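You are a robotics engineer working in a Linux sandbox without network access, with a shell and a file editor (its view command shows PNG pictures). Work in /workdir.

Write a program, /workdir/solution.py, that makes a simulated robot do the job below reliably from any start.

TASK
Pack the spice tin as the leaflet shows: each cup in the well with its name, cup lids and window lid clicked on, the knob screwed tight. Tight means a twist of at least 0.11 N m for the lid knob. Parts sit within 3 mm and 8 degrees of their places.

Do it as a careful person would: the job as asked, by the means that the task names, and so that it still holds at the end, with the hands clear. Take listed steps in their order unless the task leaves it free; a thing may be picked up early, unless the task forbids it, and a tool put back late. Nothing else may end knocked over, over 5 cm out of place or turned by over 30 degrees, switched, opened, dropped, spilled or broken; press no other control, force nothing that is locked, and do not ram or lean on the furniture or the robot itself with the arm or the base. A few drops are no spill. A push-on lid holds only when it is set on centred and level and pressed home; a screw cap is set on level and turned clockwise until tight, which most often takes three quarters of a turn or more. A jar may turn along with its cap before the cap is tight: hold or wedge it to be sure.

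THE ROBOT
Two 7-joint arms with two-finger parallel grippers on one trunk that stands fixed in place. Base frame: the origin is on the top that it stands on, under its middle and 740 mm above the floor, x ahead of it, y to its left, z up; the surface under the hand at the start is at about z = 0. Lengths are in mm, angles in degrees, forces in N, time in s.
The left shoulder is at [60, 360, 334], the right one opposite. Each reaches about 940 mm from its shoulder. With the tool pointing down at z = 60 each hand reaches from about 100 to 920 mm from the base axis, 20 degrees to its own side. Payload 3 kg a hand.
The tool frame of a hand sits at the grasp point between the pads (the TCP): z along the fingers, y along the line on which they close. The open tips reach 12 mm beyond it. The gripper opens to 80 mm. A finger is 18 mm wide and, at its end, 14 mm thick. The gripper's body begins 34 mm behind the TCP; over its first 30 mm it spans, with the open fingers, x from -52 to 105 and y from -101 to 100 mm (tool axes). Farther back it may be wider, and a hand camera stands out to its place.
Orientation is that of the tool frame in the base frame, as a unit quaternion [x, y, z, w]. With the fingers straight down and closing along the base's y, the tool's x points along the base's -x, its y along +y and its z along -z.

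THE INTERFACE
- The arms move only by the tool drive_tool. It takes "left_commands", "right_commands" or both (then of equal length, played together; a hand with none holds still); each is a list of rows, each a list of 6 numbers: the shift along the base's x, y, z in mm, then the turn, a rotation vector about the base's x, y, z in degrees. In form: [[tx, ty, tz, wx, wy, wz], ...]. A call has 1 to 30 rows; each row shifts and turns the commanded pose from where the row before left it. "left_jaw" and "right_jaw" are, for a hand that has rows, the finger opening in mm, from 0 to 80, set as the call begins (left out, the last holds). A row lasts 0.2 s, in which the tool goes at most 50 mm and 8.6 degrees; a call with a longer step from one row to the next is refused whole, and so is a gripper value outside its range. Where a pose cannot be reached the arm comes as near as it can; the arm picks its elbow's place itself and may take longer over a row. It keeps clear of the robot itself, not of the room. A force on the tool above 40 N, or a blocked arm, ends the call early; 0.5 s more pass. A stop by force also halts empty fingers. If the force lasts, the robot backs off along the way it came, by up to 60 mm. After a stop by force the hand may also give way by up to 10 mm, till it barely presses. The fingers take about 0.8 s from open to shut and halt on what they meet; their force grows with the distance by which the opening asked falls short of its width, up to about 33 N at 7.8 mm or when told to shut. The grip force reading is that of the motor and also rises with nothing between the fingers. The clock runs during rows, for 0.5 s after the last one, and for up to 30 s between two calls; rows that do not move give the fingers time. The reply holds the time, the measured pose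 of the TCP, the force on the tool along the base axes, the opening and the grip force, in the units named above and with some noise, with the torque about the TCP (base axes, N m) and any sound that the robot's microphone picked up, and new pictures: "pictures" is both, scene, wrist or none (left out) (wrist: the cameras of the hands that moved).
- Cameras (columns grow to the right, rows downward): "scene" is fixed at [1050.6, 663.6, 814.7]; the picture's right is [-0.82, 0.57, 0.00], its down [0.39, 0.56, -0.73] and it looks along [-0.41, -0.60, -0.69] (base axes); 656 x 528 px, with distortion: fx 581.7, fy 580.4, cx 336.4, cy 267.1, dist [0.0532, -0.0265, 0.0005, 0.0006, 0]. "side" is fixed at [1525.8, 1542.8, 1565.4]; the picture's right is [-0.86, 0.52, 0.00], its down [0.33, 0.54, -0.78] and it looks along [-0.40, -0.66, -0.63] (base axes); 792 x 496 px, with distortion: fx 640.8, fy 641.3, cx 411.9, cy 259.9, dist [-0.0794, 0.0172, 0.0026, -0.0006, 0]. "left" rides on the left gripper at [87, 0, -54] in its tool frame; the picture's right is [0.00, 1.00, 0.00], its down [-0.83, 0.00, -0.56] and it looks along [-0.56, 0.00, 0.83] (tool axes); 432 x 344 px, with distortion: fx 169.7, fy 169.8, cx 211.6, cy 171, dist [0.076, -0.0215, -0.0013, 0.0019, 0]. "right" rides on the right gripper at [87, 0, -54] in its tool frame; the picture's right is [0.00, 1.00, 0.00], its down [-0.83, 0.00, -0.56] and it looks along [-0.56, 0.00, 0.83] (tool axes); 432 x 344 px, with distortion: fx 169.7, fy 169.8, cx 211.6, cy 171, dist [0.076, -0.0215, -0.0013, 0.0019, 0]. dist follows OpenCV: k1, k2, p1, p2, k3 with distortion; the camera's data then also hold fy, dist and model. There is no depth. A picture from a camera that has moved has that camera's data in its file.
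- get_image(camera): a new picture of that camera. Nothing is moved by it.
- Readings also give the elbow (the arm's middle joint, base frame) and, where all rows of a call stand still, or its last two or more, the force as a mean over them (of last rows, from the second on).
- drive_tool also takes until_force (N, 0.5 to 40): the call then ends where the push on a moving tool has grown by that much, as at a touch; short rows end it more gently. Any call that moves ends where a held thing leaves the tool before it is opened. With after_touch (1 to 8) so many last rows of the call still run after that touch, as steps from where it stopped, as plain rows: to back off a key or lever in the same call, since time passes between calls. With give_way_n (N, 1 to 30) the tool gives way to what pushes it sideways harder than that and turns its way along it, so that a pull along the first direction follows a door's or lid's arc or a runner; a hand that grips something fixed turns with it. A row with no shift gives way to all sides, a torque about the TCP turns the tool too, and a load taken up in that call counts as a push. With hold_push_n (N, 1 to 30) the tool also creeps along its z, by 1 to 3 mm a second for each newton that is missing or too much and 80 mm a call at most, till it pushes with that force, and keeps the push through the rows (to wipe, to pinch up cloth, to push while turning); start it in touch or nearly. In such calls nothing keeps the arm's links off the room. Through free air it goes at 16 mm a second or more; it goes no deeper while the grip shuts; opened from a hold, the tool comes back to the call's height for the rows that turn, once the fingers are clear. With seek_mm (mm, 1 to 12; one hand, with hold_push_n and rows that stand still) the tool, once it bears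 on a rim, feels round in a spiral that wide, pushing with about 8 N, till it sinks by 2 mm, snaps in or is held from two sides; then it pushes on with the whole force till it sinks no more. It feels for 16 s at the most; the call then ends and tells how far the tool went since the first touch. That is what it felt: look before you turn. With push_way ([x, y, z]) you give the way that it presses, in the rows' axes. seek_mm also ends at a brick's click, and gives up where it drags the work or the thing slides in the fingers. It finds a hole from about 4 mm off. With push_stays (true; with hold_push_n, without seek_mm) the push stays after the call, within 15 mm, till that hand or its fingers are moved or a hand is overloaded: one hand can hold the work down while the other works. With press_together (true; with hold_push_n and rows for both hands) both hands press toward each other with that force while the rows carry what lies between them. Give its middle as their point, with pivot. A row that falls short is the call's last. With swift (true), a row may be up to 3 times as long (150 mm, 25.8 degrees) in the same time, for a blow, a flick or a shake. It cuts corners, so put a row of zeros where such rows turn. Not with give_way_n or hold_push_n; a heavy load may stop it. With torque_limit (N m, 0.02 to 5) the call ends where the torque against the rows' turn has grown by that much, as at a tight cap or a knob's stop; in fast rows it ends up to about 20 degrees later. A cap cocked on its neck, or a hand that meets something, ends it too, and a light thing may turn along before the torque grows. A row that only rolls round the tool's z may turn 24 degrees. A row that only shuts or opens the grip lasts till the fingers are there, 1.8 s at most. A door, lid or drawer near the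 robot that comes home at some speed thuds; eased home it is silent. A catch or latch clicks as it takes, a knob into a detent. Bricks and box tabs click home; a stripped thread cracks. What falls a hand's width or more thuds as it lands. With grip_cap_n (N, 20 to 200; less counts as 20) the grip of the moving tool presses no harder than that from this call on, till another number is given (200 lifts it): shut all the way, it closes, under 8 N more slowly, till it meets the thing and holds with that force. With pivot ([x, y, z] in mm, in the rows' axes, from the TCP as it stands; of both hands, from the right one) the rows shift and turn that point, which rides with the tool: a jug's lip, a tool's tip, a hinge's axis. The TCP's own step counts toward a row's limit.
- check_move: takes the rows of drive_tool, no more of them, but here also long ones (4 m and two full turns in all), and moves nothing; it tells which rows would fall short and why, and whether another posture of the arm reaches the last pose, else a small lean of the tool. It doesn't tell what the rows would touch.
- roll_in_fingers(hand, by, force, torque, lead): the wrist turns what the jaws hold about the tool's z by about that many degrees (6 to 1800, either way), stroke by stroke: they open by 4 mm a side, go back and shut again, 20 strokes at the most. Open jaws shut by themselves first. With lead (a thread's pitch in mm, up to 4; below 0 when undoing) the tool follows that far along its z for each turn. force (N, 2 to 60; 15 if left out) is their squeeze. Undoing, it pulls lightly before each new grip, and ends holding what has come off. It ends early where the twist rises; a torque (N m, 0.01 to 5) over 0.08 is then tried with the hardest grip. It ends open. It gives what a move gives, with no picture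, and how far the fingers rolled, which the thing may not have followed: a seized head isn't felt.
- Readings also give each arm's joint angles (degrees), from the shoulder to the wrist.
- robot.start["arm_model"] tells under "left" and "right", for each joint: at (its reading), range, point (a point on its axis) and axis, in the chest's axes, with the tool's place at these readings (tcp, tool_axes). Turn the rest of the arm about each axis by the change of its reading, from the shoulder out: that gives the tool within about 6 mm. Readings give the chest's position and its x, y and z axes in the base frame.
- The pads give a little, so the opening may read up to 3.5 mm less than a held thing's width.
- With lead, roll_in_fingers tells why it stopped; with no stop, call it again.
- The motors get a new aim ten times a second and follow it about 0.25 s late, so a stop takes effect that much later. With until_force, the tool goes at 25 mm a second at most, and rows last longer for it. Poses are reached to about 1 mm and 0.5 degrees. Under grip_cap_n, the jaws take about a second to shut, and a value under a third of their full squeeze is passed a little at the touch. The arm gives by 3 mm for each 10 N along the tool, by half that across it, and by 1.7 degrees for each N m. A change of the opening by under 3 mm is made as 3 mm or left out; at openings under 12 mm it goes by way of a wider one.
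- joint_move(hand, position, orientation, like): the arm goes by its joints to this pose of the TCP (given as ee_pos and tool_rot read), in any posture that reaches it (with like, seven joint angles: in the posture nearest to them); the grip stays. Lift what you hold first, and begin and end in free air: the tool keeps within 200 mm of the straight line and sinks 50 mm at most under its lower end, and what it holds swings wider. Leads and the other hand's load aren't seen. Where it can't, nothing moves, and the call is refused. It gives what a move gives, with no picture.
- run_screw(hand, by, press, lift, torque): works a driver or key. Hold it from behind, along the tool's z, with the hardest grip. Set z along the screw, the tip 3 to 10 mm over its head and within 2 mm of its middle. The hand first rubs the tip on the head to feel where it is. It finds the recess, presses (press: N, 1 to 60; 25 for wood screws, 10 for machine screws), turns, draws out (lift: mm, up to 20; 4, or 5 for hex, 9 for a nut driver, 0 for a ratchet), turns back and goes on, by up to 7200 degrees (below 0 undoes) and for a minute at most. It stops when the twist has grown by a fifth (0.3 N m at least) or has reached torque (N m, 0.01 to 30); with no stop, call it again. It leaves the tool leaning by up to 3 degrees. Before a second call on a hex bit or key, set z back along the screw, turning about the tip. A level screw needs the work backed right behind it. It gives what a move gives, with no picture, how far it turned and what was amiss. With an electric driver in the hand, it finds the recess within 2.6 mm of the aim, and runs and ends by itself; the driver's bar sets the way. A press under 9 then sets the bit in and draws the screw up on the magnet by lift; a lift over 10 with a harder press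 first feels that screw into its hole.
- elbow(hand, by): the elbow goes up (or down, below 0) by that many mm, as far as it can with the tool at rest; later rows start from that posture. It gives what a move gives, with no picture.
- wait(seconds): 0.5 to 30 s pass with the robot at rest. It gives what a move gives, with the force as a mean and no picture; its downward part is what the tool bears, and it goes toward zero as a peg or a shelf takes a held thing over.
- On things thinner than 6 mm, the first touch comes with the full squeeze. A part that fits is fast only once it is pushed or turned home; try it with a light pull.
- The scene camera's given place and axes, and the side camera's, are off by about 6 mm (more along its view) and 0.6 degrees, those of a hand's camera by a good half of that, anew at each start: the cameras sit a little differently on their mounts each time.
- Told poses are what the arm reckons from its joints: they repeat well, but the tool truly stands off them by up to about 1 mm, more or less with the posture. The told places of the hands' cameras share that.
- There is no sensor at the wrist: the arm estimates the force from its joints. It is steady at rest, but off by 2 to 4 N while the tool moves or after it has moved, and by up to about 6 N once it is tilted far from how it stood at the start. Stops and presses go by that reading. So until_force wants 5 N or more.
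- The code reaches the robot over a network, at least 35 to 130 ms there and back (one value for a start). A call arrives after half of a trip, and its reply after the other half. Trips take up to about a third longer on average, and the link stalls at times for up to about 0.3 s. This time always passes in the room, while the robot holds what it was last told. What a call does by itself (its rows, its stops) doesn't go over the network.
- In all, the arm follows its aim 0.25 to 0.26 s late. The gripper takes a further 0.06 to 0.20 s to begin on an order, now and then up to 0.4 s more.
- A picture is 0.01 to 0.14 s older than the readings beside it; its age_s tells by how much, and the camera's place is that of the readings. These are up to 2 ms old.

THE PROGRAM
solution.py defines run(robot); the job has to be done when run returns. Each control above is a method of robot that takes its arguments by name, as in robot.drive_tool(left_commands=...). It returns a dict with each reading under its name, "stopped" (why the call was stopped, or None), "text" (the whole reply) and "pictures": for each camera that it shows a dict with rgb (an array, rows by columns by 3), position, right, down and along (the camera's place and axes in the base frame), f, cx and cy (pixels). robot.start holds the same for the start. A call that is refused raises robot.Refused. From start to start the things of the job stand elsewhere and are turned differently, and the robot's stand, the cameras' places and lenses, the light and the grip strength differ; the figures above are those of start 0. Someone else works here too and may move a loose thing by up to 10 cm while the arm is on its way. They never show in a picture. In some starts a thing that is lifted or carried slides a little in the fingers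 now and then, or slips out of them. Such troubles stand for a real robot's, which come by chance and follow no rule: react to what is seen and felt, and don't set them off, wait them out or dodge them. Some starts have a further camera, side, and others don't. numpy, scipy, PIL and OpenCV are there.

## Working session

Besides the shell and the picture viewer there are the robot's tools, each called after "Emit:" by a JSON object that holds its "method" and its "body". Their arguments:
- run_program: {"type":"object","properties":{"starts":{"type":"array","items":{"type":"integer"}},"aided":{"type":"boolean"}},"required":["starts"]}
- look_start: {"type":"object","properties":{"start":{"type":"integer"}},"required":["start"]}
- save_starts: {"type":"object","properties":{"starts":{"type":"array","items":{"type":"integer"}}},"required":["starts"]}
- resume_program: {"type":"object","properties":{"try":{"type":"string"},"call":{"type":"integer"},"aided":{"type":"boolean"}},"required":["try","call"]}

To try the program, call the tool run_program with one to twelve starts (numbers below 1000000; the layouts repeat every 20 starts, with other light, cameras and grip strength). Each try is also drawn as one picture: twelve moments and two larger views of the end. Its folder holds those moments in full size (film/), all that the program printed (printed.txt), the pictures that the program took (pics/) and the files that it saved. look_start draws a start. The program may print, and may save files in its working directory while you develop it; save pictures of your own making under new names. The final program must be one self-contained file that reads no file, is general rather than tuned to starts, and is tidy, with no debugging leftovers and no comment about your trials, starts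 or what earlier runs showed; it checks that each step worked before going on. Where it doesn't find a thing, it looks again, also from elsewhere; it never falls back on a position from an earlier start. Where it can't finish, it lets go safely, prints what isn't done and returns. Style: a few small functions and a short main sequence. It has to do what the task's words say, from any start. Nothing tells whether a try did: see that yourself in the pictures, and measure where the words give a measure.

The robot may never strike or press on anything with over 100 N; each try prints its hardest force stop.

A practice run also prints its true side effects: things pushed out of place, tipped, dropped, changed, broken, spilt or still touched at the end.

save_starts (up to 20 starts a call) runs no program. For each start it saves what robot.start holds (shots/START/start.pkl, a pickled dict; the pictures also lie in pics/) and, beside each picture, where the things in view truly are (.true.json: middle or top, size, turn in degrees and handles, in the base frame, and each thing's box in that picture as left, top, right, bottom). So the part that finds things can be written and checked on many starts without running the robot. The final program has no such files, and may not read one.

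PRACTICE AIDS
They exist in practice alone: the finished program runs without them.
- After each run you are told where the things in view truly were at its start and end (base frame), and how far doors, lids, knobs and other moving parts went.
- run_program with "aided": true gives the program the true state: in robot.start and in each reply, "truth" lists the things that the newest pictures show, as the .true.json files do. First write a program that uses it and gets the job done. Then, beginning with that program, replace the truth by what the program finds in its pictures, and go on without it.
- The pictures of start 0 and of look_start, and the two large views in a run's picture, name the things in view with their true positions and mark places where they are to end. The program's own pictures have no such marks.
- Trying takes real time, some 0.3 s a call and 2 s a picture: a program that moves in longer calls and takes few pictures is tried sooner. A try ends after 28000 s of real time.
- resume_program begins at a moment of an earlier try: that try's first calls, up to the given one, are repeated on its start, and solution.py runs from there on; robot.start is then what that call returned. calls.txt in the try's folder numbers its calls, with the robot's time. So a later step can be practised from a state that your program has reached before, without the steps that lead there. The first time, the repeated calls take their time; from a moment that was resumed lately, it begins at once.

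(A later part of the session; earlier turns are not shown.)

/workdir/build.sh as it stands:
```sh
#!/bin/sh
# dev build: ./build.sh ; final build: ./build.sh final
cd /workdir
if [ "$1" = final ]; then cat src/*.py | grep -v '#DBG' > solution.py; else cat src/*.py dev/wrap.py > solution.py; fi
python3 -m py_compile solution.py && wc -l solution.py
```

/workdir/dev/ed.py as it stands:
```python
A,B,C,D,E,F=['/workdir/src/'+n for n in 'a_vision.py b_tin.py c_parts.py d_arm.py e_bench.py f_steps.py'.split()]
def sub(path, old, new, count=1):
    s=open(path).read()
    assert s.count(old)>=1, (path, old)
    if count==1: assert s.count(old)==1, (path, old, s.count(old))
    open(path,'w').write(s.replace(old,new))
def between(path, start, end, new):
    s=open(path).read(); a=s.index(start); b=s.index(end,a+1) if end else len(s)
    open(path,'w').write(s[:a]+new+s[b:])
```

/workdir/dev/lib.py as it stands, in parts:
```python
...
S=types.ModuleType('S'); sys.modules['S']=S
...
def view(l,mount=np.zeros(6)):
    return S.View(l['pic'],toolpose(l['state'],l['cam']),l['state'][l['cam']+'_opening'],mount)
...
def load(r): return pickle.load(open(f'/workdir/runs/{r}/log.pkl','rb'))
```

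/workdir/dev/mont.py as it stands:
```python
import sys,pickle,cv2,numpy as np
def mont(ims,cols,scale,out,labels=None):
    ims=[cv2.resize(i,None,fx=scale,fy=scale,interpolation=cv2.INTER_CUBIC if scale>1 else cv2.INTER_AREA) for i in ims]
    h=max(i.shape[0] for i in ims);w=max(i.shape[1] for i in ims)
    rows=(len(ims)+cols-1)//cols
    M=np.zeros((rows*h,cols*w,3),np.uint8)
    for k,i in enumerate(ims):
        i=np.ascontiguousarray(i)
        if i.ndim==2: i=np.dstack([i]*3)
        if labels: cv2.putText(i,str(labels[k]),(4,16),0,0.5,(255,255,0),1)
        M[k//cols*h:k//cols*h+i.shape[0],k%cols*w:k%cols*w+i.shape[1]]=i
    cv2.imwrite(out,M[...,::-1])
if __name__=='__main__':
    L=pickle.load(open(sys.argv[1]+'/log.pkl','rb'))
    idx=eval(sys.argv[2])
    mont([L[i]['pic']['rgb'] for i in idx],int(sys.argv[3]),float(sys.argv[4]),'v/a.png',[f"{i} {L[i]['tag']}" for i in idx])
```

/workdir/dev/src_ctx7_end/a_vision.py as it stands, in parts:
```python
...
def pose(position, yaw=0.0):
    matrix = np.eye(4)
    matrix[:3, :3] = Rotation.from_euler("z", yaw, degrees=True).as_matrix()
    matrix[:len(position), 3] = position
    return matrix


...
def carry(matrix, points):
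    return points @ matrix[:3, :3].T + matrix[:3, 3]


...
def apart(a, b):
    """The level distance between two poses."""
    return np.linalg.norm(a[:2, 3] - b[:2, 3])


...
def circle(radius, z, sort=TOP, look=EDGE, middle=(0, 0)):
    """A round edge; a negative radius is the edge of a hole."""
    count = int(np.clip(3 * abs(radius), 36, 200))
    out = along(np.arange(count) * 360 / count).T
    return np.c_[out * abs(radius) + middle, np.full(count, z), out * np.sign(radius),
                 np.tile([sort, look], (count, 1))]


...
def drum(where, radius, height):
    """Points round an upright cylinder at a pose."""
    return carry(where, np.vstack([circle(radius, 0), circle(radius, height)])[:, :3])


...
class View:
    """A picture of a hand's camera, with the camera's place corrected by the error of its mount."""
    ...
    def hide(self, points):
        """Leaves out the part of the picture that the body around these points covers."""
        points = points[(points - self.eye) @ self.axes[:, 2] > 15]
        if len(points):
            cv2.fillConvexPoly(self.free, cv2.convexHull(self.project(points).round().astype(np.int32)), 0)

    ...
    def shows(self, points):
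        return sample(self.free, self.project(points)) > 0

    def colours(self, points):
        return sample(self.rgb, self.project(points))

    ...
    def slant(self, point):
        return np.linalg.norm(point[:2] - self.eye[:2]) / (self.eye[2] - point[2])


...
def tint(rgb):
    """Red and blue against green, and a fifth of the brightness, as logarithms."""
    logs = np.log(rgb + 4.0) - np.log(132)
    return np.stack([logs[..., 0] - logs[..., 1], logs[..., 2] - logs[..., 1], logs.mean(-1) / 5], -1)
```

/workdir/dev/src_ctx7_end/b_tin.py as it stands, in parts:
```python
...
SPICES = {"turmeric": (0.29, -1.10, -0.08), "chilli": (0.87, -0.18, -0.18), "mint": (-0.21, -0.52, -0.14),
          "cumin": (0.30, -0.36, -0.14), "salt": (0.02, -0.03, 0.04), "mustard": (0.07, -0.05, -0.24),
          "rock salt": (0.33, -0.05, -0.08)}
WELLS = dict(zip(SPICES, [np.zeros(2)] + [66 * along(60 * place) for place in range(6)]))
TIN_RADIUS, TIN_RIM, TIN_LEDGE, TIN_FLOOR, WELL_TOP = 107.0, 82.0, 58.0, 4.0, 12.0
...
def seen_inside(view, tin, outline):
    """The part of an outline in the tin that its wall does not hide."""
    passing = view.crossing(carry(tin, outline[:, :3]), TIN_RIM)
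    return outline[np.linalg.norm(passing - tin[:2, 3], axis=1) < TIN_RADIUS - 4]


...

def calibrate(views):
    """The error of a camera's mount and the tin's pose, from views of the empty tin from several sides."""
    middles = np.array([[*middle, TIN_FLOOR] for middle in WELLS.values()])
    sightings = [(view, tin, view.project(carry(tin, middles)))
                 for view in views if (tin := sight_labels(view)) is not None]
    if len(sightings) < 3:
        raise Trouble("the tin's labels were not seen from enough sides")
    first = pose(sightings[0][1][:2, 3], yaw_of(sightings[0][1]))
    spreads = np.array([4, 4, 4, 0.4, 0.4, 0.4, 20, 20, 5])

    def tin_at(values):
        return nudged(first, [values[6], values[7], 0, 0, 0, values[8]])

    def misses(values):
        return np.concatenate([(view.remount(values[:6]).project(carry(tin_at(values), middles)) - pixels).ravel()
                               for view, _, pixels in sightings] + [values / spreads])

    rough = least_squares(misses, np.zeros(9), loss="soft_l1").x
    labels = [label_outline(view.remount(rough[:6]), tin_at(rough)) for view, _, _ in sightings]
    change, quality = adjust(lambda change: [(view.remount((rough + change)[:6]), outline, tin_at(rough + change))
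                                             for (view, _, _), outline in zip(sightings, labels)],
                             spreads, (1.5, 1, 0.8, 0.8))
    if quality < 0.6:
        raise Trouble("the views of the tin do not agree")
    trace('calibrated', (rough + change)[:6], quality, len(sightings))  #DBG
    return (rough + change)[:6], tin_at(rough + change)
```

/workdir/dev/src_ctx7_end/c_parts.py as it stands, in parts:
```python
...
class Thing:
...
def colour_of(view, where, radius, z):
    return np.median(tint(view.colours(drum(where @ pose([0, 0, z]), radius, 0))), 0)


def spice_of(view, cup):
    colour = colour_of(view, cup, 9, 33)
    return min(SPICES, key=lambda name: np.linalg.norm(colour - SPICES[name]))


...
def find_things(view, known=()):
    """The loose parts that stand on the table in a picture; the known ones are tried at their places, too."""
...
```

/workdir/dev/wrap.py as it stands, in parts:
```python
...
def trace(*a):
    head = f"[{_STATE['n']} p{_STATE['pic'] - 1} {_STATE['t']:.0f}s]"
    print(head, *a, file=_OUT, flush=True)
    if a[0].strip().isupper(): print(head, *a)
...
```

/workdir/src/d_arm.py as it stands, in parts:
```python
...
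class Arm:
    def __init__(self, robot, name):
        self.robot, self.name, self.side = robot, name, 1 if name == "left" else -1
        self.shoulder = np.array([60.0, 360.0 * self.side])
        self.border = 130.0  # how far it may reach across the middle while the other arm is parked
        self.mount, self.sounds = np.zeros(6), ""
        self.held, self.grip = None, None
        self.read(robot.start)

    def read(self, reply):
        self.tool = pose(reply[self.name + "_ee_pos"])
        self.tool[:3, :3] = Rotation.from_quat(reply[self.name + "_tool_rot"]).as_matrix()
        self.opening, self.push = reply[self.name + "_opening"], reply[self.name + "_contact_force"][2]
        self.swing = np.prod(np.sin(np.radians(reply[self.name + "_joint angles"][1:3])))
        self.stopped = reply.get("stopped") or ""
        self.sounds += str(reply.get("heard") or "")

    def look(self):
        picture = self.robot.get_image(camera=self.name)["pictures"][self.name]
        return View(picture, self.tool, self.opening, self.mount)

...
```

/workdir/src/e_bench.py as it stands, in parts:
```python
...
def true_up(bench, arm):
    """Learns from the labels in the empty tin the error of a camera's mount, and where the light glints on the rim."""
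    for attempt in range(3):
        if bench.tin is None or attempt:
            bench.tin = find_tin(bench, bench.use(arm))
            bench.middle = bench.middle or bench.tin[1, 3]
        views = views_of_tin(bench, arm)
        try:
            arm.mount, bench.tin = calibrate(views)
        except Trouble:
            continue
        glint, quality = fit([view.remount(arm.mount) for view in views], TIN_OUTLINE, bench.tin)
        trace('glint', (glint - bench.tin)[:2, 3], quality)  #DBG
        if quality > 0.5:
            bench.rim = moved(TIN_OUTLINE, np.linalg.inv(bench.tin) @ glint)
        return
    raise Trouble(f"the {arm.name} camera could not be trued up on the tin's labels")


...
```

```bash
cd /workdir && ls -la runs/*/log.pkl | awk '{print $5,$9}' ; df -h /workdir | tail -1; python3 - <<'E'
import sys; sys.path.insert(0,'/workdir/dev')
from lib import *
L=load('050_start73')
print(len(L))
for t in L[8]['truth']: print(t)
E
```

```text
9325334 runs/002_start0/log.pkl
9158414 runs/003_start0/log.pkl
8878465 runs/004_start0/log.pkl
9406842 runs/005_start0/log.pkl
6270375 runs/006_start0/log.pkl
11646783 runs/007_start0/log.pkl
6787449 runs/008_start0/log.pkl
2714745 runs/009_start0/log.pkl
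1809507 runs/010_start0/log.pkl
905148 runs/011_start0/log.pkl
5429685 runs/012_start0/log.pkl
8596177 runs/013_start20/log.pkl
8596076 runs/013_start21/log.pkl
8596082 runs/013_start22/log.pkl
8596024 runs/013_start23/log.pkl
8596116 runs/013_start24/log.pkl
8596101 runs/013_start25/log.pkl
8596105 runs/013_start26/log.pkl
8596172 runs/013_start27/log.pkl
8596162 runs/013_start28/log.pkl
8596150 runs/013_start29/log.pkl
16742249 runs/014_start22/log.pkl
28772701 runs/015_start30/log.pkl
20231597 runs/016_start32/log.pkl
33268375 runs/018_start33/log.pkl
40475014 runs/019_start32/log.pkl
12133996 runs/020_start31/log.pkl
32822815 runs/022_start36/log.pkl
26522859 runs/022_start39/log.pkl
36421376 runs/025_start45/log.pkl
17896737 runs/031_start44/log.pkl
21028389 runs/032_start44/log.pkl
5 runs/033_start44/log.pkl
898966 runs/034_start44/log.pkl
22815366 runs/035_start44/log.pkl
7160432 runs/036_start44/log.pkl
22370273 runs/037_start44/log.pkl
17002467 runs/038_start44/log.pkl
29080238 runs/039_start44/log.pkl
24276419 runs/040_start46/log.pkl
26072660 runs/041_start46/log.pkl
26524625 runs/042_start46/log.pkl
8542859 runs/043_start46/log.pkl
23374561 runs/044_start54/log.pkl
28770345 runs/044_start55/log.pkl
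52618688 runs/049_start59/log.pkl
49470531 runs/049_start60/log.pkl
47671835 runs/049_start63/log.pkl
50821615 runs/049_start65/log.pkl
46771858 runs/049_start66/log.pkl
47673054 runs/049_start70/log.pkl
52171170 runs/049_start72/log.pkl
45873415 runs/049_start76/log.pkl
50372108 runs/050_start61/log.pkl
52169429 runs/050_start62/log.pkl
50371565 runs/050_start64/log.pkl
50819858 runs/050_start67/log.pkl
49022708 runs/050_start68/log.pkl
49921377 runs/050_start69/log.pkl
49921609 runs/050_start71/log.pkl
85435716 runs/050_start73/log.pkl
/dev/vda        252G  3.4G   78G   5% /
190
{'name': 'spice tin', 'centre': [486.0, -61.0, 41.0], 'size': [214.0, 214.0, 82.0], 'yaw': 98.0, 'tilt': 0, 'foot_top_z': [0.0, 82.0]}
{'name': 'turmeric cup', 'centre': [661.0, -333.0, 18.0], 'size': [52.0, 52.0, 36.0], 'yaw': 82.0, 'tilt': 0, 'foot_top_z': [0.0, 36.0]}
{'name': 'chilli cup', 'centre': [719.0, -567.0, 18.0], 'size': [52.0, 52.0, 36.0], 'yaw': -137.0, 'tilt': 0, 'foot_top_z': [0.0, 36.0]}
{'name': 'mint cup', 'centre': [721.0, -256.0, 18.0], 'size': [52.0, 52.0, 36.0], 'yaw': 87.0, 'tilt': 0, 'foot_top_z': [0.0, 36.0]}
{'name': 'cumin cup', 'centre': [684.0, -81.0, 18.0], 'size': [52.0, 52.0, 36.0], 'yaw': 80.0, 'tilt': 0, 'foot_top_z': [0.0, 36.0]}
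{'name': 'salt cup', 'centre': [704.0, -173.0, 18.0], 'size': [52.0, 52.0, 36.0], 'yaw': 92.0, 'tilt': 0, 'foot_top_z': [0.0, 36.0]}
{'name': 'mustard cup', 'centre': [695.0, -466.0, 18.0], 'size': [52.0, 52.0, 36.0], 'yaw': -9.0, 'tilt': 0, 'foot_top_z': [0.0, 36.0]}
{'name': 'rock salt cup', 'centre': [547.0, -610.0, 18.0], 'size': [52.0, 52.0, 36.0], 'yaw': -22.0, 'tilt': 0, 'foot_top_z': [0.0, 36.0]}
{'name': 'inner lid', 'centre': [477.0, -351.0, 10.0], 'size': [206.0, 206.0, 19.0], 'yaw': 102.0, 'tilt': 0, 'foot_top_z': [0.0, 19.0]}
{'name': 'spice scoop', 'centre': [650.0, -232.0, 7.0], 'size': [76.0, 18.0, 13.0], 'yaw': 92.0, 'tilt': 0, 'foot_top_z': [0.0, 13.0]}
{'name': 'spice scoop', 'centre': [648.0, 94.0, 7.0], 'size': [76.0, 18.0, 13.0], 'yaw': 92.0, 'tilt': 0, 'foot_top_z': [0.0, 13.0]}
{'name': 'cup lid', 'centre': [706.0, 7.0, 10.0], 'size': [52.0, 52.0, 20.0], 'yaw': 101.0, 'tilt': 0, 'foot_top_z': [0.0, 20.0]}
{'name': 'cup lid', 'centre': [709.0, 96.0, 10.0], 'size': [52.0, 52.0, 20.0], 'yaw': 4.0, 'tilt': 0, 'foot_top_z': [0.0, 20.0]}
{'name': 'cup lid', 'centre': [700.0, 244.0, 10.0], 'size': [52.0, 52.0, 20.0], 'yaw': -105.0, 'tilt': 0, 'foot_top_z': [0.0, 20.0]}
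{'name': 'cup lid', 'centre': [598.0, 329.0, 10.0], 'size': [52.0, 52.0, 20.0], 'yaw': -179.0, 'tilt': 0, 'foot_top_z': [0.0, 20.0]}
{'name': 'cup lid', 'centre': [713.0, 355.0, 10.0], 'size': [52.0, 52.0, 20.0], 'yaw': 41.0, 'tilt': 0, 'foot_top_z': [0.0, 20.0]}
```

```bash
cd /workdir && cat > dev/colours.py <<'E'
import sys; sys.path.insert(0,'/workdir/dev')
from lib import *
import os
out={}
for path in sorted(glob.glob('/workdir/runs/049_*/log.pkl')+glob.glob('/workdir/runs/050_*/log.pkl')):
    r=path.split('/')[-2]; L=load(r); d=out[r]=dict(cups=[],labels={},steel={})
    mounts={}
    for cam in ('left','right'):
        idx=[i for i,l in enumerate(L) if l['cam']==cam]
        first=next(i for i in idx if np.any(L[i]['mount']))
        m=mounts[cam]=L[first]['mount']; tin=L[first]['tin']
        cal=[i for i in idx if i<first][-5:]
        vs=[view(L[i],m) for i in cal]
        lab={}
        for name in S.SPICES:
            per=[]
            for v in vs:
                o=np.vstack([S.circle(rr,S.TIN_FLOOR,middle=S.WELLS[name]) for rr in (14,17,20)])
                o=S.seen_inside(v,tin,o); P=S.carry(tin,o[:,:3])
                if len(P): P=P[v.shows(P)]
                if len(P)>40: per.append(np.median(S.tint(v.colours(P)),0))
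            lab[name]=np.array(per)
        d['labels'][cam]=lab
    for i,l in enumerate(L):
        if not l['truth']: continue
        cups=[t for t in l['truth'] if t['name'].endswith(' cup') and t['centre'][2]<19 and t['tilt']<3]
        if not cups: continue
        v=None
        for t in cups:
            T=S.pose(t['centre'][:2])
            if v is None: v=view(l,mounts[l['cam']])
            if l['tin'] is not None: v.hide(S.drum(l['tin'],109,85))
            if v.slant(T[:3,3])>1.15 or not v.shows(S.drum(T,20,36)).all() or l['held']: continue
            d['cups'].append(dict(i=i,cam=l['cam'],name=t['name'][:-4],col=S.colour_of(v,T,9,33),table=S.colour_of(v,T,45,0),slant=v.slant(T[:3,3]),h=v.eye[2]))
    print(r,len(d['cups']),flush=True)
pickle.dump(out,open('/tmp/colours.pkl','wb'))
E
time python3 dev/colours.py && python3 - <<'E'
import sys; sys.path.insert(0,'/workdir/dev')
from lib import *
D=pickle.load(open('/tmp/colours.pkl','rb'))
names=list(S.SPICES)
for r,d in D.items():
    for cam in ('left','right'):
        lab=np.array([np.median(d['labels'][cam][n],0)-S.SPICES[n] for n in names])
        c=[x for x in d['cups'] if x['cam']==cam]
        dev=np.array([x['col']-S.SPICES[x['name']] for x in c]).reshape(-1,3)
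        print(r,cam,'label cast',np.median(lab,0),'salt',lab[4],'cups',len(c),np.median(dev,0) if len(c) else '', 'table',np.median([x['table'] for x in c],0) if c else '')
E
```

```text
049_start59 47
049_start60 40
049_start63 50
049_start65 46
049_start66 47
049_start70 43
049_start72 55
049_start76 42
050_start61 48
050_start62 41
050_start64 43
050_start67 45
050_start68 39
050_start69 39
050_start71 37
050_start73 125
049_start59 left label cast [ 0.02 -0.02 -0.02] salt [ 0.    0.   -0.01] cups 8 [-0.02  0.05  0.03] table [-0.08  0.06 -0.01]
049_start59 right label cast [ 0.01 -0.07 -0.01] salt [ 0.01 -0.02  0.  ] cups 39 [ 0.01 -0.01  0.02] table [-0.07  0.04 -0.05]
049_start60 left label cast [ 0.03 -0.03 -0.03] salt [ 0.01 -0.01 -0.01] cups 4 [ 0.01  0.02 -0.02] table [ 0.   -0.01 -0.09]
049_start60 right label cast [ 0.02 -0.   -0.06] salt [ 0.    0.03 -0.03] cups 36 [ 0.    0.03 -0.01] table [-0.07  0.09 -0.08]
049_start63 left label cast [-0.01 -0.01 -0.02] salt [-0.02  0.03 -0.02] cups 3 [-0.02  0.05  0.  ] table [-0.11  0.09 -0.06]
049_start63 right label cast [-0.04 -0.02 -0.03] salt [-0.05  0.02 -0.03] cups 47 [-0.04  0.04  0.  ] table [-0.12  0.08 -0.06]
049_start65 left label cast [-0.01 -0.02 -0.05] salt [-0.02 -0.01 -0.01] cups 5 [-0.02 -0.   -0.02] table [-0.1   0.06 -0.07]
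049_start65 right label cast [-0.03 -0.01 -0.05] salt [-0.03  0.02 -0.02] cups 41 [-0.03  0.03 -0.  ] table [-0.11  0.08 -0.05]
049_start66 left label cast [ 0.07 -0.11 -0.01] salt [ 0.05 -0.07  0.  ] cups 5 [ 0.05 -0.03  0.01] table [-0.03 -0.01 -0.05]
049_start66 right label cast [ 0.04 -0.09 -0.04] salt [ 0.02 -0.03 -0.01] cups 42 [ 0.02 -0.03  0.01] table [-0.06  0.02 -0.05]
049_start70 left label cast [ 0.03 -0.04 -0.05] salt [ 0.01 -0.02 -0.02] cups 6 [-0.01  0.01  0.  ] table [-0.07  0.04 -0.04]
049_start70 right label cast [ 0.01 -0.03 -0.04] salt [-0.    0.01 -0.01] cups 37 [-0.    0.02  0.01] table [-0.08  0.07 -0.06]
049_start72 left label cast [ 0.   -0.01  0.01] salt [ 0.    0.01 -0.14] cups 5 [0.   0.09 0.  ] table [-0.09  0.08 -0.03]
049_start72 right label cast [ 0.04 -0.05 -0.03] salt [ 0.03 -0.03 -0.16] cups 50 [ 0.03 -0.    0.  ] table [-0.05  0.04 -0.07]
049_start76 left label cast [ 0.05 -0.02 -0.04] salt [ 0.03 -0.   -0.02] cups 4 [ 0.02  0.06 -0.01] table [-0.05  0.05 -0.06]
049_start76 right label cast [ 0.01 -0.07 -0.05] salt [ 0.01 -0.02 -0.02] cups 38 [ 0.   -0.01  0.01] table [-0.07  0.04 -0.06]
050_start61 left label cast [ 0.04 -0.02 -0.03] salt [ 0.02 -0.01 -0.  ] cups 5 [ 0.02  0.01 -0.01] table [-0.07  0.05 -0.08]
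050_start61 right label cast [ 0.03 -0.07 -0.04] salt [ 0.01 -0.01 -0.01] cups 43 [ 0.02 -0.01  0.  ] table [-0.07  0.05 -0.05]
050_start62 left label cast [-0.02  0.02 -0.06] salt [-0.02  0.02 -0.03] cups 6 [-0.03  0.05 -0.02] table [-0.1   0.09 -0.05]
050_start62 right label cast [-0.03 -0.01 -0.03] salt [-0.03  0.02 -0.01] cups 35 [-0.03  0.03  0.  ] table [-0.11  0.07 -0.05]
050_start64 left label cast [0.05 0.03 0.  ] salt [0.03 0.03 0.01] cups 5 [0.04 0.02 0.02] table [-0.05  0.09 -0.02]
050_start64 right label cast [ 0.04 -0.02 -0.03] salt [0.02 0.02 0.  ] cups 38 [0.02 0.03 0.03] table [-0.06  0.07 -0.03]
050_start67 left label cast [ 0.05 -0.04 -0.02] salt [ 0.03 -0.02 -0.01] cups 4 [0.02 0.03 0.02] table [-0.02  0.02 -0.04]
050_start67 right label cast [ 0.04 -0.06 -0.01] salt [ 0.02 -0.01  0.  ] cups 41 [ 0.02 -0.    0.03] table [-0.06  0.05 -0.02]
050_start68 left label cast [ 0.02 -0.04 -0.03] salt [ 0.01 -0.02 -0.01] cups 2 [-0.  0.  0.] table [-0.02 -0.01 -0.1 ]
050_start68 right label cast [ 0.03 -0.05 -0.03] salt [ 0.01 -0.   -0.01] cups 37 [0.01 0.   0.02] table [-0.07  0.05 -0.05]
050_start69 left label cast [ 0.02 -0.03 -0.03] salt [ 0.01 -0.01 -0.01] cups 3 [-0.01  0.06  0.02] table [-0.07  0.05 -0.05]
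050_start69 right label cast [-0.04  0.01 -0.02] salt [-0.04  0.04 -0.01] cups 36 [-0.04  0.04  0.  ] table [-0.12  0.09 -0.05]
050_start71 left label cast [ 0.   -0.01 -0.05] salt [-0.01  0.01 -0.03] cups 4 [-0.02  0.04 -0.01] table [-0.1   0.07 -0.06]
050_start71 right label cast [ 0.06 -0.06 -0.03] salt [ 0.04 -0.    0.  ] cups 33 [0.04 0.   0.02] table [-0.04  0.05 -0.05]
050_start73 left label cast [ 0.08 -0.09 -0.03] salt [ 0.05 -0.04 -0.01] cups 21 [ 0.05  0.   -0.  ] table [-0.03  0.02 -0.05]
050_start73 right label cast [0.   0.09 0.  ] salt [-0.01  0.11  0.02] cups 104 [-0.01  0.12  0.04] table [-0.1   0.18 -0.03]
real	0m19.415s
user	0m18.920s
sys	0m0.523s
```

```bash
cd /workdir && python3 - <<'E'
import sys; sys.path.insert(0,'/workdir/dev')
from lib import *
D=pickle.load(open('/tmp/colours.pkl','rb'))
names=list(S.SPICES)
cols=[(200,160,0),(220,0,0),(0,160,0),(140,80,20),(130,130,130),(0,0,0),(255,0,200)]
def plot(f,ax):
    im=np.full((600,600,3),255,np.uint8)
    def px(c): 
        return (int((c[0]+0.45)*380),int((0.25-c[1])*380)) if ax==0 else (int((c[0]+0.45)*380),int((0.15-c[2])*1200))
    for r,d in D.items():
        for x in d['cups']:
            cv2.circle(im,px(f(d,x)),1,cols[names.index(x['name'])],-1)
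    for n in names: cv2.circle(im,px(S.SPICES[n]),6,(0,0,255),2)
    return im
raw=lambda d,x:x['col']
def cor(d,x):
    return x['col']-np.median([np.median(d['labels'][x['cam']][n],0)-S.SPICES[n] for n in names],0)*[1,1,0]
im=np.vstack([np.hstack([plot(raw,a),plot(cor,a)]) for a in (0,1)])
cv2.imwrite('/tmp/scatter.png',im[...,::-1])
for n in names:
    c=np.array([x['col'] for d in D.values() for x in d['cups'] if x['name']==n])
    l=np.array([np.median(d['labels'][cam][n],0) for d in D.values() for cam in d['labels']])
    print(n,len(c),c.mean(0),c.std(0),c.min(0),c.max(0),'label',l.mean(0),l.std(0))
E
```

```text
turmeric 92 [ 0.3 -1.  -0.1] [0.02 0.05 0.03] [ 0.25 -1.23 -0.23] [ 0.35 -0.85 -0.05] label [ 0.3  -1.23 -0.08] [0.02 0.07 0.01]
chilli 90 [ 0.84 -0.16 -0.17] [0.03 0.04 0.03] [ 0.78 -0.28 -0.31] [ 0.97 -0.02 -0.13] label [ 1.   -0.22 -0.22] [0.05 0.05 0.03]
mint 101 [-0.2  -0.5  -0.14] [0.03 0.04 0.02] [-0.26 -0.56 -0.2 ] [-0.16 -0.37 -0.09] label [-0.25 -0.66 -0.18] [0.02 0.05 0.02]
cumin 113 [ 0.28 -0.29 -0.13] [0.03 0.05 0.02] [ 0.23 -0.39 -0.2 ] [ 0.34 -0.17 -0.08] label [ 0.34 -0.43 -0.16] [0.03 0.04 0.02]
salt 160 [ 0.02 -0.02  0.03] [0.02 0.05 0.03] [-0.02 -0.11 -0.12] [0.07 0.08 0.07] label [ 0.03 -0.03  0.02] [0.02 0.03 0.04]
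mustard 124 [ 0.07 -0.03 -0.21] [0.03 0.05 0.03] [ 0.01 -0.1  -0.33] [ 0.12  0.09 -0.17] label [ 0.09 -0.05 -0.3 ] [0.03 0.04 0.02]
rock salt 107 [ 0.32 -0.02 -0.05] [0.02 0.05 0.02] [ 0.28 -0.09 -0.1 ] [ 0.37  0.07 -0.02] label [ 0.36 -0.05 -0.16] [0.03 0.04 0.04]
```

View /tmp/scatter.png

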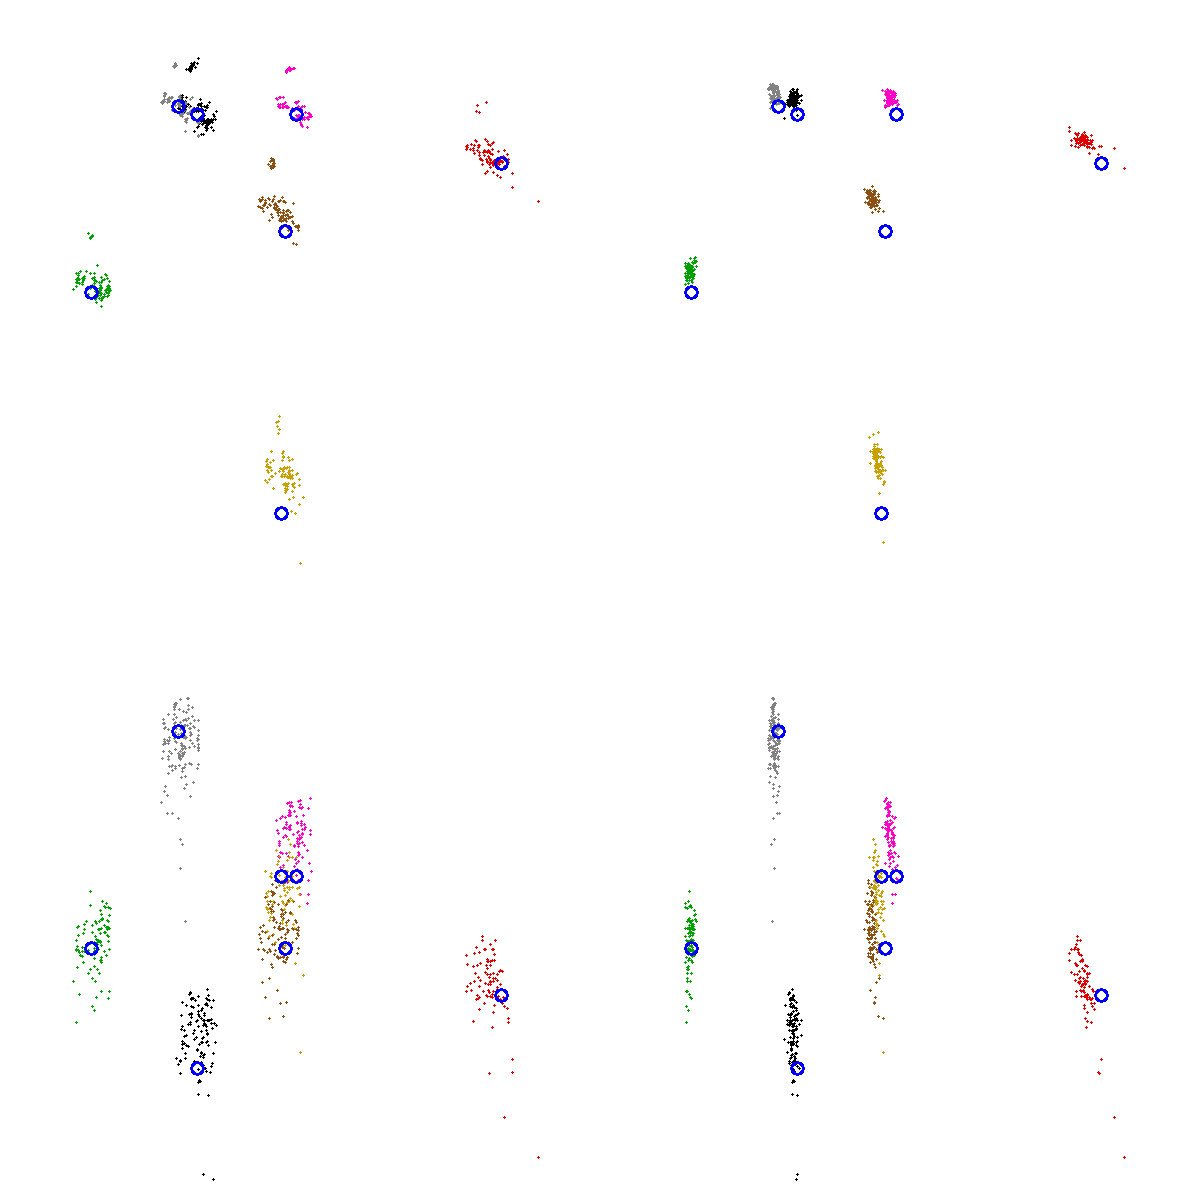

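```bash
cd /workdir && cp -r src dev/src_ctx8_end && cd dev && python3 - <<'E'
from ed import *
sub(B,'''"cumin": (0.30, -0.36, -0.14), "salt": (0.02, -0.03, 0.04), "mustard": (0.07, -0.05, -0.24),
          "rock salt": (0.33, -0.05, -0.08)}''','''"cumin": (0.30, -0.33, -0.14), "salt": (0.03, -0.03, -0.02), "mustard": (0.08, -0.05, -0.25),
          "rock salt": (0.33, -0.03, -0.08)}''')
sub(B,'''def calibrate(views):''','''def white_balance(views, tin):
    """The gains of red, green and blue with which a camera shows the salt's label in its true colour."""
    label = circle(17, TIN_FLOOR, middle=WELLS["salt"])
    seen = [(view, carry(tin, seen_inside(view, tin, label)[:, :3])) for view in views]
    colours = np.vstack([view.colours(points)[view.shows(points)] for view, points in seen if len(points)])
    red, blue, _ = SPICES["salt"] - np.median(tint(colours), 0)
    return np.exp([red, 0, blue])


def calibrate(views):''')
sub(C,'''np.linalg.norm(colour - SPICES[name]))''','''np.linalg.norm((colour - SPICES[name]) * [2, 1, 1]))''')
sub(D,'''        self.mount, self.sounds = np.zeros(6), ""''','''        self.mount, self.balance, self.sounds = np.zeros(6), np.ones(3), ""''')
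sub(D,'''        return View(picture, self.tool''','''        return View(dict(picture, rgb=picture["rgb"] * self.balance), self.tool''')
sub(E,'''    """Learns from the labels in the empty tin the error of a camera's mount, and where the light glints on the rim."""''',
'''    """Learns from the empty tin a camera's mounting error and colour cast, and where light glints on the rim."""''')
sub(E,'''        trace('glint', (glint - bench.tin)[:2, 3], quality)  #DBG
''','''        arm.balance = white_balance(views, bench.tin)
        trace('glint', (glint - bench.tin)[:2, 3], quality, 'balance', 100 * np.log(arm.balance))  #DBG
''')
E
cd /workdir && cat > dev/colours2.py <<'E'
import sys; sys.path.insert(0,'/workdir/dev')
from lib import *
def prepared(r):
    L=load(r); cal={}
    for cam in ('left','right'):
        idx=[i for i,l in enumerate(L) if l['cam']==cam]
        first=next(i for i in idx if np.any(L[i]['mount']))
        m=L[first]['mount']; tin=L[first]['tin']
        vs=[view(L[i],m) for i in [i for i in idx if i<first][-5:]]
        cal[cam]=m,S.white_balance(vs,tin)
    def V(i):
        l=L[i]; m,b=cal[l['cam']]
        return view(dict(l,pic=dict(l['pic'],rgb=l['pic']['rgb']*b)),m)
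    return L,V,cal
if __name__=='__main__':
    rows=[]
    for path in sorted(glob.glob('/workdir/runs/049_*/log.pkl')+glob.glob('/workdir/runs/050_*/log.pkl')):
        r=path.split('/')[-2]; L,V,cal=prepared(r)
        for i,l in enumerate(L):
            cups=[t for t in l['truth'] or [] if t['name'].endswith(' cup') and t['centre'][2]<19 and t['tilt']<3]
            if not cups or l['held']: continue
            v=V(i)
            if l['tin'] is not None: v.hide(S.drum(l['tin'],109,85))
            for t in cups:
                T=S.pose(t['centre'][:2])
                if v.slant(T[:3,3])>1.15 or not v.shows(S.drum(T,20,36)).all(): continue
                c=S.colour_of(v,T,9,33); d={n:np.linalg.norm((c-S.SPICES[n])*[2,1,1]) for n in S.SPICES}
                own=d.pop(t['name'][:-4]); o=min(d,key=d.get)
                rows.append((d[o]-own,r,i,t['name'],o,c))
        print(r,np.log(cal['left'][1]),np.log(cal['right'][1]))
    rows.sort(key=lambda x:x[0]); print(len(rows))
    for x in rows[:14]: print(round(x[0],3),*x[1:])
    for n in S.SPICES:
        c=np.array([x[5] for x in rows if x[3]==n+' cup']); print(n,c.mean(0),(100*c.std(0)),c.min(0),c.max(0))
E
python3 dev/colours2.py
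```

```text
049_start59 [ 0.01  0.   -0.  ] [0.   0.   0.02]
049_start60 [-0.    0.    0.01] [ 0.01  0.   -0.03]
049_start63 [ 0.03  0.   -0.03] [ 0.06  0.   -0.02]
049_start65 [0.03 0.   0.01] [ 0.04  0.   -0.02]
049_start66 [-0.04  0.    0.07] [-0.01  0.    0.03]
049_start70 [-0.    0.    0.02] [ 0.01  0.   -0.01]
049_start72 [ 0.01  0.   -0.01] [-0.02  0.    0.02]
049_start76 [-0.02  0.    0.  ] [0.   0.   0.02]
050_start61 [-0.01  0.    0.01] [-0.    0.    0.01]
050_start62 [ 0.03  0.   -0.02] [ 0.04  0.   -0.02]
050_start64 [-0.02  0.   -0.03] [-0.01  0.   -0.02]
050_start67 [-0.02  0.    0.02] [-0.01  0.    0.02]
050_start68 [0.   0.   0.02] [-0.  0.  0.]
050_start69 [0.   0.   0.01] [ 0.05  0.   -0.04]
050_start71 [ 0.02  0.   -0.01] [-0.03  0.    0.  ]
050_start73 [-0.04  0.    0.04] [ 0.02  0.   -0.11]
787
0.066 049_start66 41 salt cup mustard [ 0.03 -0.07 -0.12]
0.112 050_start67 19 mustard cup salt [ 0.08 -0.05 -0.17]
0.112 050_start73 73 mustard cup salt [ 0.07 -0.03 -0.18]
0.114 050_start73 62 mustard cup salt [ 0.06 -0.04 -0.19]
0.114 050_start73 38 mustard cup salt [ 0.07 -0.04 -0.18]
0.115 050_start73 50 mustard cup salt [ 0.07 -0.04 -0.18]
0.122 049_start70 20 mustard cup salt [ 0.08 -0.05 -0.18]
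0.124 050_start73 85 mustard cup salt [ 0.07 -0.03 -0.19]
0.125 050_start69 21 mustard cup salt [ 0.08 -0.05 -0.18]
0.125 050_start67 50 mustard cup salt [ 0.08 -0.06 -0.18]
0.125 050_start73 18 mustard cup salt [ 0.08 -0.03 -0.19]
0.126 050_start73 61 mustard cup salt [ 0.08 -0.03 -0.19]
0.128 050_start73 98 mustard cup salt [ 0.08 -0.03 -0.19]
0.129 049_start59 52 mustard cup salt [ 0.08 -0.05 -0.19]
turmeric [ 0.3 -1.  -0.1] [0.49 3.48 2.58] [ 0.29 -1.21 -0.23] [ 0.32 -0.94 -0.05]
chilli [ 0.85 -0.16 -0.17] [2.09 1.67 2.83] [ 0.8  -0.26 -0.31] [ 0.96 -0.12 -0.13]
mint [-0.19 -0.5  -0.14] [0.6  1.47 2.07] [-0.21 -0.53 -0.2 ] [-0.17 -0.46 -0.1 ]
cumin [ 0.29 -0.3  -0.13] [0.53 1.31 2.18] [ 0.28 -0.35 -0.2 ] [ 0.31 -0.27 -0.08]
salt [ 0.03 -0.03  0.03] [0.22 0.49 2.55] [ 0.03 -0.07 -0.12] [ 0.04 -0.02  0.07]
mustard [ 0.08 -0.05 -0.21] [0.77 1.35 2.46] [ 0.06 -0.08 -0.33] [ 0.1  -0.01 -0.17]
rock salt [ 0.34 -0.05 -0.05] [0.5  0.53 1.85] [ 0.32 -0.07 -0.1 ] [ 0.35 -0.03 -0.02]
```

```bash
cd /workdir && grep -H -A3 'fetch.*\[\]$' runs/049_*/trace.txt runs/050_start6*/trace.txt runs/050_start71/trace.txt | grep fetch | cut -c1-200; grep -n 'survey' runs/049_start65/trace.txt | cut -c1-900
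```

```text
runs/049_start59/trace.txt:[249 p59 431s]  fetch rock salt right yaw 20 plain True [ 382.2 -542.5] []
runs/049_start59/trace.txt-[253 p61 439s]  fetch rock salt right yaw -90 plain True [ 415.3 -635.2] [(array([ 414.4, -636. ]), 0.71)]
runs/049_start63/trace.txt:[137 p38 224s]  fetch cumin right yaw 70 plain True [ 714.5 -279.5] []
runs/049_start63/trace.txt-[141 p40 230s]  fetch cumin right yaw 0 plain True [ 675.6 -358.6] [(array([ 675.8, -358.8]), 0.92)]
runs/049_start66/trace.txt:[82 p28 145s]  fetch chilli right yaw -30 plain True [ 682.6 -596.5] []
runs/049_start66/trace.txt-[86 p30 152s]  fetch chilli right yaw -70 plain True [ 627.9 -636.9] [(array([ 628.6, -636.2]), 0.74)]
runs/049_start72/trace.txt:[56 p23 112s]  fetch turmeric right yaw 90 plain True [ 704.2 -343.3] []
runs/049_start72/trace.txt-[60 p25 120s]  fetch turmeric right yaw 0 plain True [ 678.1 -391.3] [(array([ 678.4, -392. ]), 0.93)]
runs/050_start62/trace.txt:[85 p28 146s]  fetch chilli right yaw 30 plain True [ 701.8 -558.5] []
runs/050_start62/trace.txt-[89 p30 154s]  fetch chilli right yaw -50 plain True [ 697.3 -632.5] [(array([ 697.8, -633. ]), 0.72)]
runs/050_start67/trace.txt:[56 p23 108s]  fetch turmeric right yaw 40 plain True [ 722.1 -405.5] []
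runs/050_start67/trace.txt-[60 p25 114s]  fetch turmeric right yaw -10 plain True [ 711. -345.] [(array([ 710.9, -345.9]), 0.93)]
3:[26 p10 51s] survey [('cup lid', array([324., 266.]), 0.93), ('cup lid', array([579., 515.]), 0.92), ('cup lid', array([729.,  37.]), 0.91), ('cup lid', array([659., 401.]), 0.88), ('window lid', array([521., 214.]), 0.86), ('cup lid', array([691., 176.]), 0.86), ('cup lid', array([691., 264.]), 0.86), ('cup lid', array([694., 501.]), 0.84), ('cumin', array([710., -53.]), 0.77), ('scoop', array([655.,  63.]), 0.69), ('scoop', array([ 661., -192.]), 0.65), ('salt', array([ 719., -140.]), 0.62)]
6:[49 p20 99s] survey [('cup lid', array([324., 266.]), 0.93), ('cup lid', array([579., 515.]), 0.92), ('cup lid', array([659., 401.]), 0.88), ('mustard', array([ 542., -441.]), 0.88), ('cup lid', array([727.,  35.]), 0.88), ('turmeric', array([ 704., -417.]), 0.87), ('window lid', array([521., 214.]), 0.86), ('cumin', array([708., -53.]), 0.86), ('cup lid', array([691., 176.]), 0.86), ('cup lid', array([691., 264.]), 0.86), ('cup lid', array([694., 501.]), 0.84), ('inner lid', array([ 521., -285.]), 0.8), ('mint', array([ 684., -281.]), 0.78), ('salt', array([ 718., -139.]), 0.75), ('chilli', array([ 579., -597.]), 0.71), ('scoop', array([652.,  62.]), 0.69), ('rock salt', array([ 366., -454.]), 0.67), ('knob', array([ 718., -556.]), 0.81), ('scoop', array([ 660., -193.]), 0.55)]
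43:[170 p45 296s] survey [('cup lid', array([324., 266.]), 0.93), ('cup lid', array([579., 515.]), 0.92), ('mustard', array([ 543., -441.]), 0.89), ('cup lid', array([659., 401.]), 0.88), ('cup lid', array([727.,  35.]), 0.87), ('window lid', array([521., 214.]), 0.86), ('cup lid', array([691., 176.]), 0.86), ('cup lid', array([691., 264.]), 0.86), ('cup lid', array([694., 501.]), 0.84), ('inner lid', array([ 521., -285.]), 0.81), ('scoop', array([652.,  62.]), 0.72), ('salt', array([ 718., -138.]), 0.71), ('rock salt', array([ 365., -454.]), 0.7), ('knob', array([ 719., -556.]), 0.79), ('scoop', array([ 659., -193.]), 0.55)]
```

```bash
cd /workdir && sed -i 's/(colour - SPICES\[name\]) \* \[2, 1, 1\]/(colour - SPICES[name]) * [3, 1, 1]/' src/c_parts.py && sed -n 30,46p runs/049_start65/trace.txt | cut -c1-180 && cat > dev/detrate.py <<'E'
import sys; sys.path.insert(0,'/workdir/dev')
from lib import *
from colours2 import prepared
import re,collections
tot=collections.Counter(); miss=collections.Counter()
for r in sys.argv[1:]:
    L,V,cal=prepared(r)
    tr=open(f'/workdir/runs/{r}/trace.txt').read()
    for i in [int(x) for x in re.findall(r' p(\d+) \d+s\]  fetch',tr)]:
        l=L[i]; v=V(i); v.hide(S.drum(l['tin'],109,85))
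        known=[]
        for t in l['truth']:
            k={'cup lid':S.CUP_LID,'inner lid':S.INNER_LID,'spice scoop':S.SCOOP}.get(t['name'],S.CUP if t['name'].endswith(' cup') else None)
            if k and t['foot_top_z'][0]<1: known.append(S.Thing(k,t['name'][:-4] if k is S.CUP else k.name,S.pose(t['centre'][:2],t['yaw'])))
        found=S.find_things(v,known)
        for t in known:
            if v.shows(S.drum(t.pose,min(t.kind.radius,60),t.kind.height)).all() and v.slant(t.pose[:3,3])<0.75:
                tot[t.name]+=1
                if not any(f.name==t.name and S.apart(f.pose,t.pose)<6 for f in found): miss[t.name]+=1; print(r,i,'miss',t.name,round(v.slant(t.pose[:3,3]),2),flush=True)
        for f in found:
            if f.kind not in (S.KNOB,S.WINDOW_LID) and S.apart(f.pose,l['tin'])>107 and not any(f.name==t.name and S.apart(f.pose,t.pose)<8 for t in known): print(r,i,'false',f.name,f.pose[:2,3],round(f.score,2),flush=True)
print(tot,miss)
E
(timeout 560 python3 dev/detrate.py 049_start65 049_start66 049_start72 049_start59 049_start60 > /tmp/d1.txt 2>&1 &  timeout 560 python3 dev/detrate.py 050_start73 050_start67 050_start64 050_start62 > /tmp/d2.txt 2>&1; wait; cat /tmp/d1.txt /tmp/d2.txt)
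```

```text
[120 p33 216s]   track [507.7 -32.9] 83.6 0.76 first 0.76 0.0
[126 p33 225s]   entry [ 0.5  0.5 12.2]
[127 p33 227s]   set [454.1   6.6  45.1] gap 0.3 [454.5   6.9  49.8] -0.4 
[133 p35 234s]   inspect mint [0.3 0.5 1. ] rise 2.1 turn -0.0 0.96
[135 p36 238s]  fetch cumin right yaw -220 plain True [707.6 -53.4] [(array([706.3, -53.3]), 0.86)]
[138 p37 242s]   second [-0.3 -0.4] 0.0 0.67
[142 p37 247s]   take cumin [706.  -53.7  40.5] short -0.1 [706.8 -53.5  40.4]
[143 p37 249s]   width 51.2
[148 p38 258s]   hold [-0.7  0.  -0.6] tilt 1.5 0.82
[148 p38 258s]   track [507.6 -33. ] 83.6 0.83 first 0.82 0.0
[153 p38 265s]   entry [ 0.1 -0.3 12. ]
[154 p38 267s]   set [447.8 -59.1  45. ] gap 0.0 [447.7 -59.   49.5] 0.2 
[160 p40 275s]   inspect cumin [-0.6 -0.3  0.3] rise 1.6 turn 0.0 0.95
[170 p45 296s] survey [('cup lid', array([324., 266.]), 0.93), ('cup lid', array([579., 515.]), 0.92), ('mustard', array([ 543., -441.]), 0.89), ('cup lid', array([659., 401.]), 0.
[172 p46 300s]  fetch salt right yaw 40 plain True [ 718.  -138.3] [(array([ 716.2, -139.9]), 0.82)]
[175 p47 305s]   second [-0.5  0.1] 0.0 0.63
[177 p47 307s]   take salt [ 715.7 -139.8   40.5] short 0.3 [ 715.8 -139.7   40.8]
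049_start65 67 false cup lid [322.98 266.73] 0.95
049_start65 69 false cup lid [440.29 386.88] 0.94
049_start65 78 false cup lid [577.79 512.87] 0.93
049_start66 72 false cup lid [461.52 352.13] 0.93
049_start66 72 false cup lid [572.64 330.23] 0.84
049_start66 75 false cup lid [572.7  330.06] 0.88
049_start72 74 false cup lid [541.25 310.43] 0.92
049_start72 80 false cup lid [428.41 435.01] 0.95
049_start59 72 false cup lid [355.12 431.68] 0.89
049_start59 74 false cup lid [354.28 431.55] 0.87
049_start59 74 false cup lid [532.28 410.98] 0.87
049_start59 78 false cup lid [531.65 411.34] 0.89
049_start59 81 false cup lid [531.46 410.91] 0.89
049_start59 87 false cup lid [354.14 431.78] 0.95
049_start60 68 false cup lid [437.57 357.74] 0.94
049_start60 68 false cup lid [557.61 378.77] 0.84
049_start60 71 false cup lid [557.35 378.92] 0.9
Counter({'cup lid': 36, 'scoop': 34, 'mustard': 12, 'salt': 9, 'chilli': 8, 'rock salt': 8, 'turmeric': 7, 'mint': 5, 'cumin': 5, 'inner lid': 5}) Counter()
050_start73 132 false cup lid [514.73 328.66] 0.92
050_start73 132 false cup lid [416.43 360.11] 0.76
050_start73 135 false salt [670.52 257.93] 0.58
050_start73 141 false cup lid [416.3  359.73] 0.94
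050_start67 66 false cup lid [719.48 416.78] 0.62
050_start67 72 false cup lid [719.17 416.2 ] 0.84
050_start67 72 false cup lid [613.01 349.66] 0.8
050_start67 78 false cup lid [718.76 416.36] 0.72
050_start64 21 false mustard [ 551.86 -525.27] 0.7
050_start64 62 false cup lid [343.16 247.7 ] 0.93
050_start64 74 false cup lid [386.48 455.8 ] 0.93
050_start62 40 false salt [702.02  29.05] 0.63
050_start62 68 false cup lid [398.15 355.13] 0.94
050_start62 68 false cup lid [427.74 447.72] 0.91
050_start62 77 false cup lid [428.48 447.51] 0.93
Counter({'cup lid': 30, 'scoop': 25, 'cumin': 9, 'salt': 9, 'turmeric': 6, 'chilli': 6, 'mustard': 6, 'mint': 5, 'rock salt': 5, 'inner lid': 4}) Counter()
```

```bash
cd /workdir && ./build.sh final && awk 'length>120{print FILENAME":"NR": "length": "$0}' solution.py; python3 -m pyflakes solution.py 2>&1 | head; python3 - <<'E'
import ast,re,collections
src=open('/workdir/solution.py').read(); t=ast.parse(src)
words=collections.Counter(re.findall(r'[A-Za-z_]\w*',re.sub(r'""".*?"""','',src,flags=re.S)))
for n in ast.walk(t):
    if isinstance(n,(ast.FunctionDef,ast.ClassDef)) and words[n.name]<2: print('unused',n.name)
    if isinstance(n,ast.Name) and isinstance(n.ctx,ast.Store) and words[n.id]<2: print('unused var',n.id,n.lineno)
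    if isinstance(n,ast.FunctionDef):
        used={x.id for x in ast.walk(n) if isinstance(x,ast.Name) and isinstance(x.ctx,ast.Load)}
        for a in n.args.args:
            if a.arg not in used and a.arg!='self': print('unused arg',n.name,a.arg)
        for x in ast.walk(n):
            if isinstance(x,ast.Name) and isinstance(x.ctx,ast.Store) and x.id not in used and x.id!='_': print('unused local',n.name,x.id)
        if n.end_lineno-n.lineno>26: print('long',n.name,n.end_lineno-n.lineno)
print('trace' in words,'report' in words)
E
```

```text
1767 solution.py
solution.py:211: 128:         return cv2.GaussianBlur(np.dstack([(dv * dv - du * du).sum(2), -2 * (du * dv).sum(2)]) * weight[..., None], (0, 0), 1.2)
solution.py:311: 124:             pixels, across, found = find_edges(view, points, normals, outline[:, 6], reach) if len(points) else [points] * 3
solution.py:520: 125:                  ((102.8, 95.9), 4), [(0, 0, 103, 5), (0, 0, 9, 19), *CRADLE_ENDS], (0, 0, 18.5), 16.8, 36, 145, round=False)
solution.py:670: 122:     CUP: [(turned_piece((24, 0)), 0), (turned_piece((25, 0), (26.2, 4)), 0.3), (turned_piece((26.2, 4), (26.2, 30.3)), 1),
solution.py:689: 126:     return np.mean([brightness(view, (0, 8, 16, 24)) - brightness(view, (-28, -24, -20, -16)) for view in facing] or [HOLLOW])
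solution.py:847: 121:         return np.c_[np.tile(shift / count, (count, 1)), (turns[1:] * turns[:-1].inv()).as_rotvec(degrees=True)].tolist()
solution.py:918: 121:         reply = self.robot.roll_in_fingers(hand=self.name, by=by, force=20, torque=torque, lead=np.sign(by) * KNOB_PITCH)
solution.py:1074: 124:         return self.beside_tin(sight[-1, :2], 0) and (~self.beside_tin(sight[:, :2], 0) & (sight[:, 2] < TIN_RIM + 8)).any()
solution.py:1261: 121:             blame = sum(old.blame for old in tried if old.arm is arm and abs(arm.wrist(old.tool) - arm.wrist(tool)) < 25)
solution.py:1262: 122:             best = min(best, (cost + arm.strain(tool) + blame + 70 * (not plain), Grip(arm, tool, opening, width, plain)),
solution.py:1300: 121:     return sorted(filter(free, spots), key=lambda spot: apart(spot, arm.tool) + apart(spot, bench.tin) - 10 * room(spot))
solution.py:1304: 124:     """The poses at which the tool can set the held thing on the table; with a step, so that it can be packed from there."""
solution.py:1337: 121:         seen = [other for other in bench.notice(view) if other.name == thing.name and apart(other.pose, thing.pose) < 15]
solution.py:1504: 121:     """Looks at a spot aslant from all round; returns the pose in which the part may rest there, and how well it fits."""
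python3.13: No module named pyflakes
long adjust 28
long search 33
long tipped_pose 37
unused arg find_standing step
unused arg find_tipped step
False False
```

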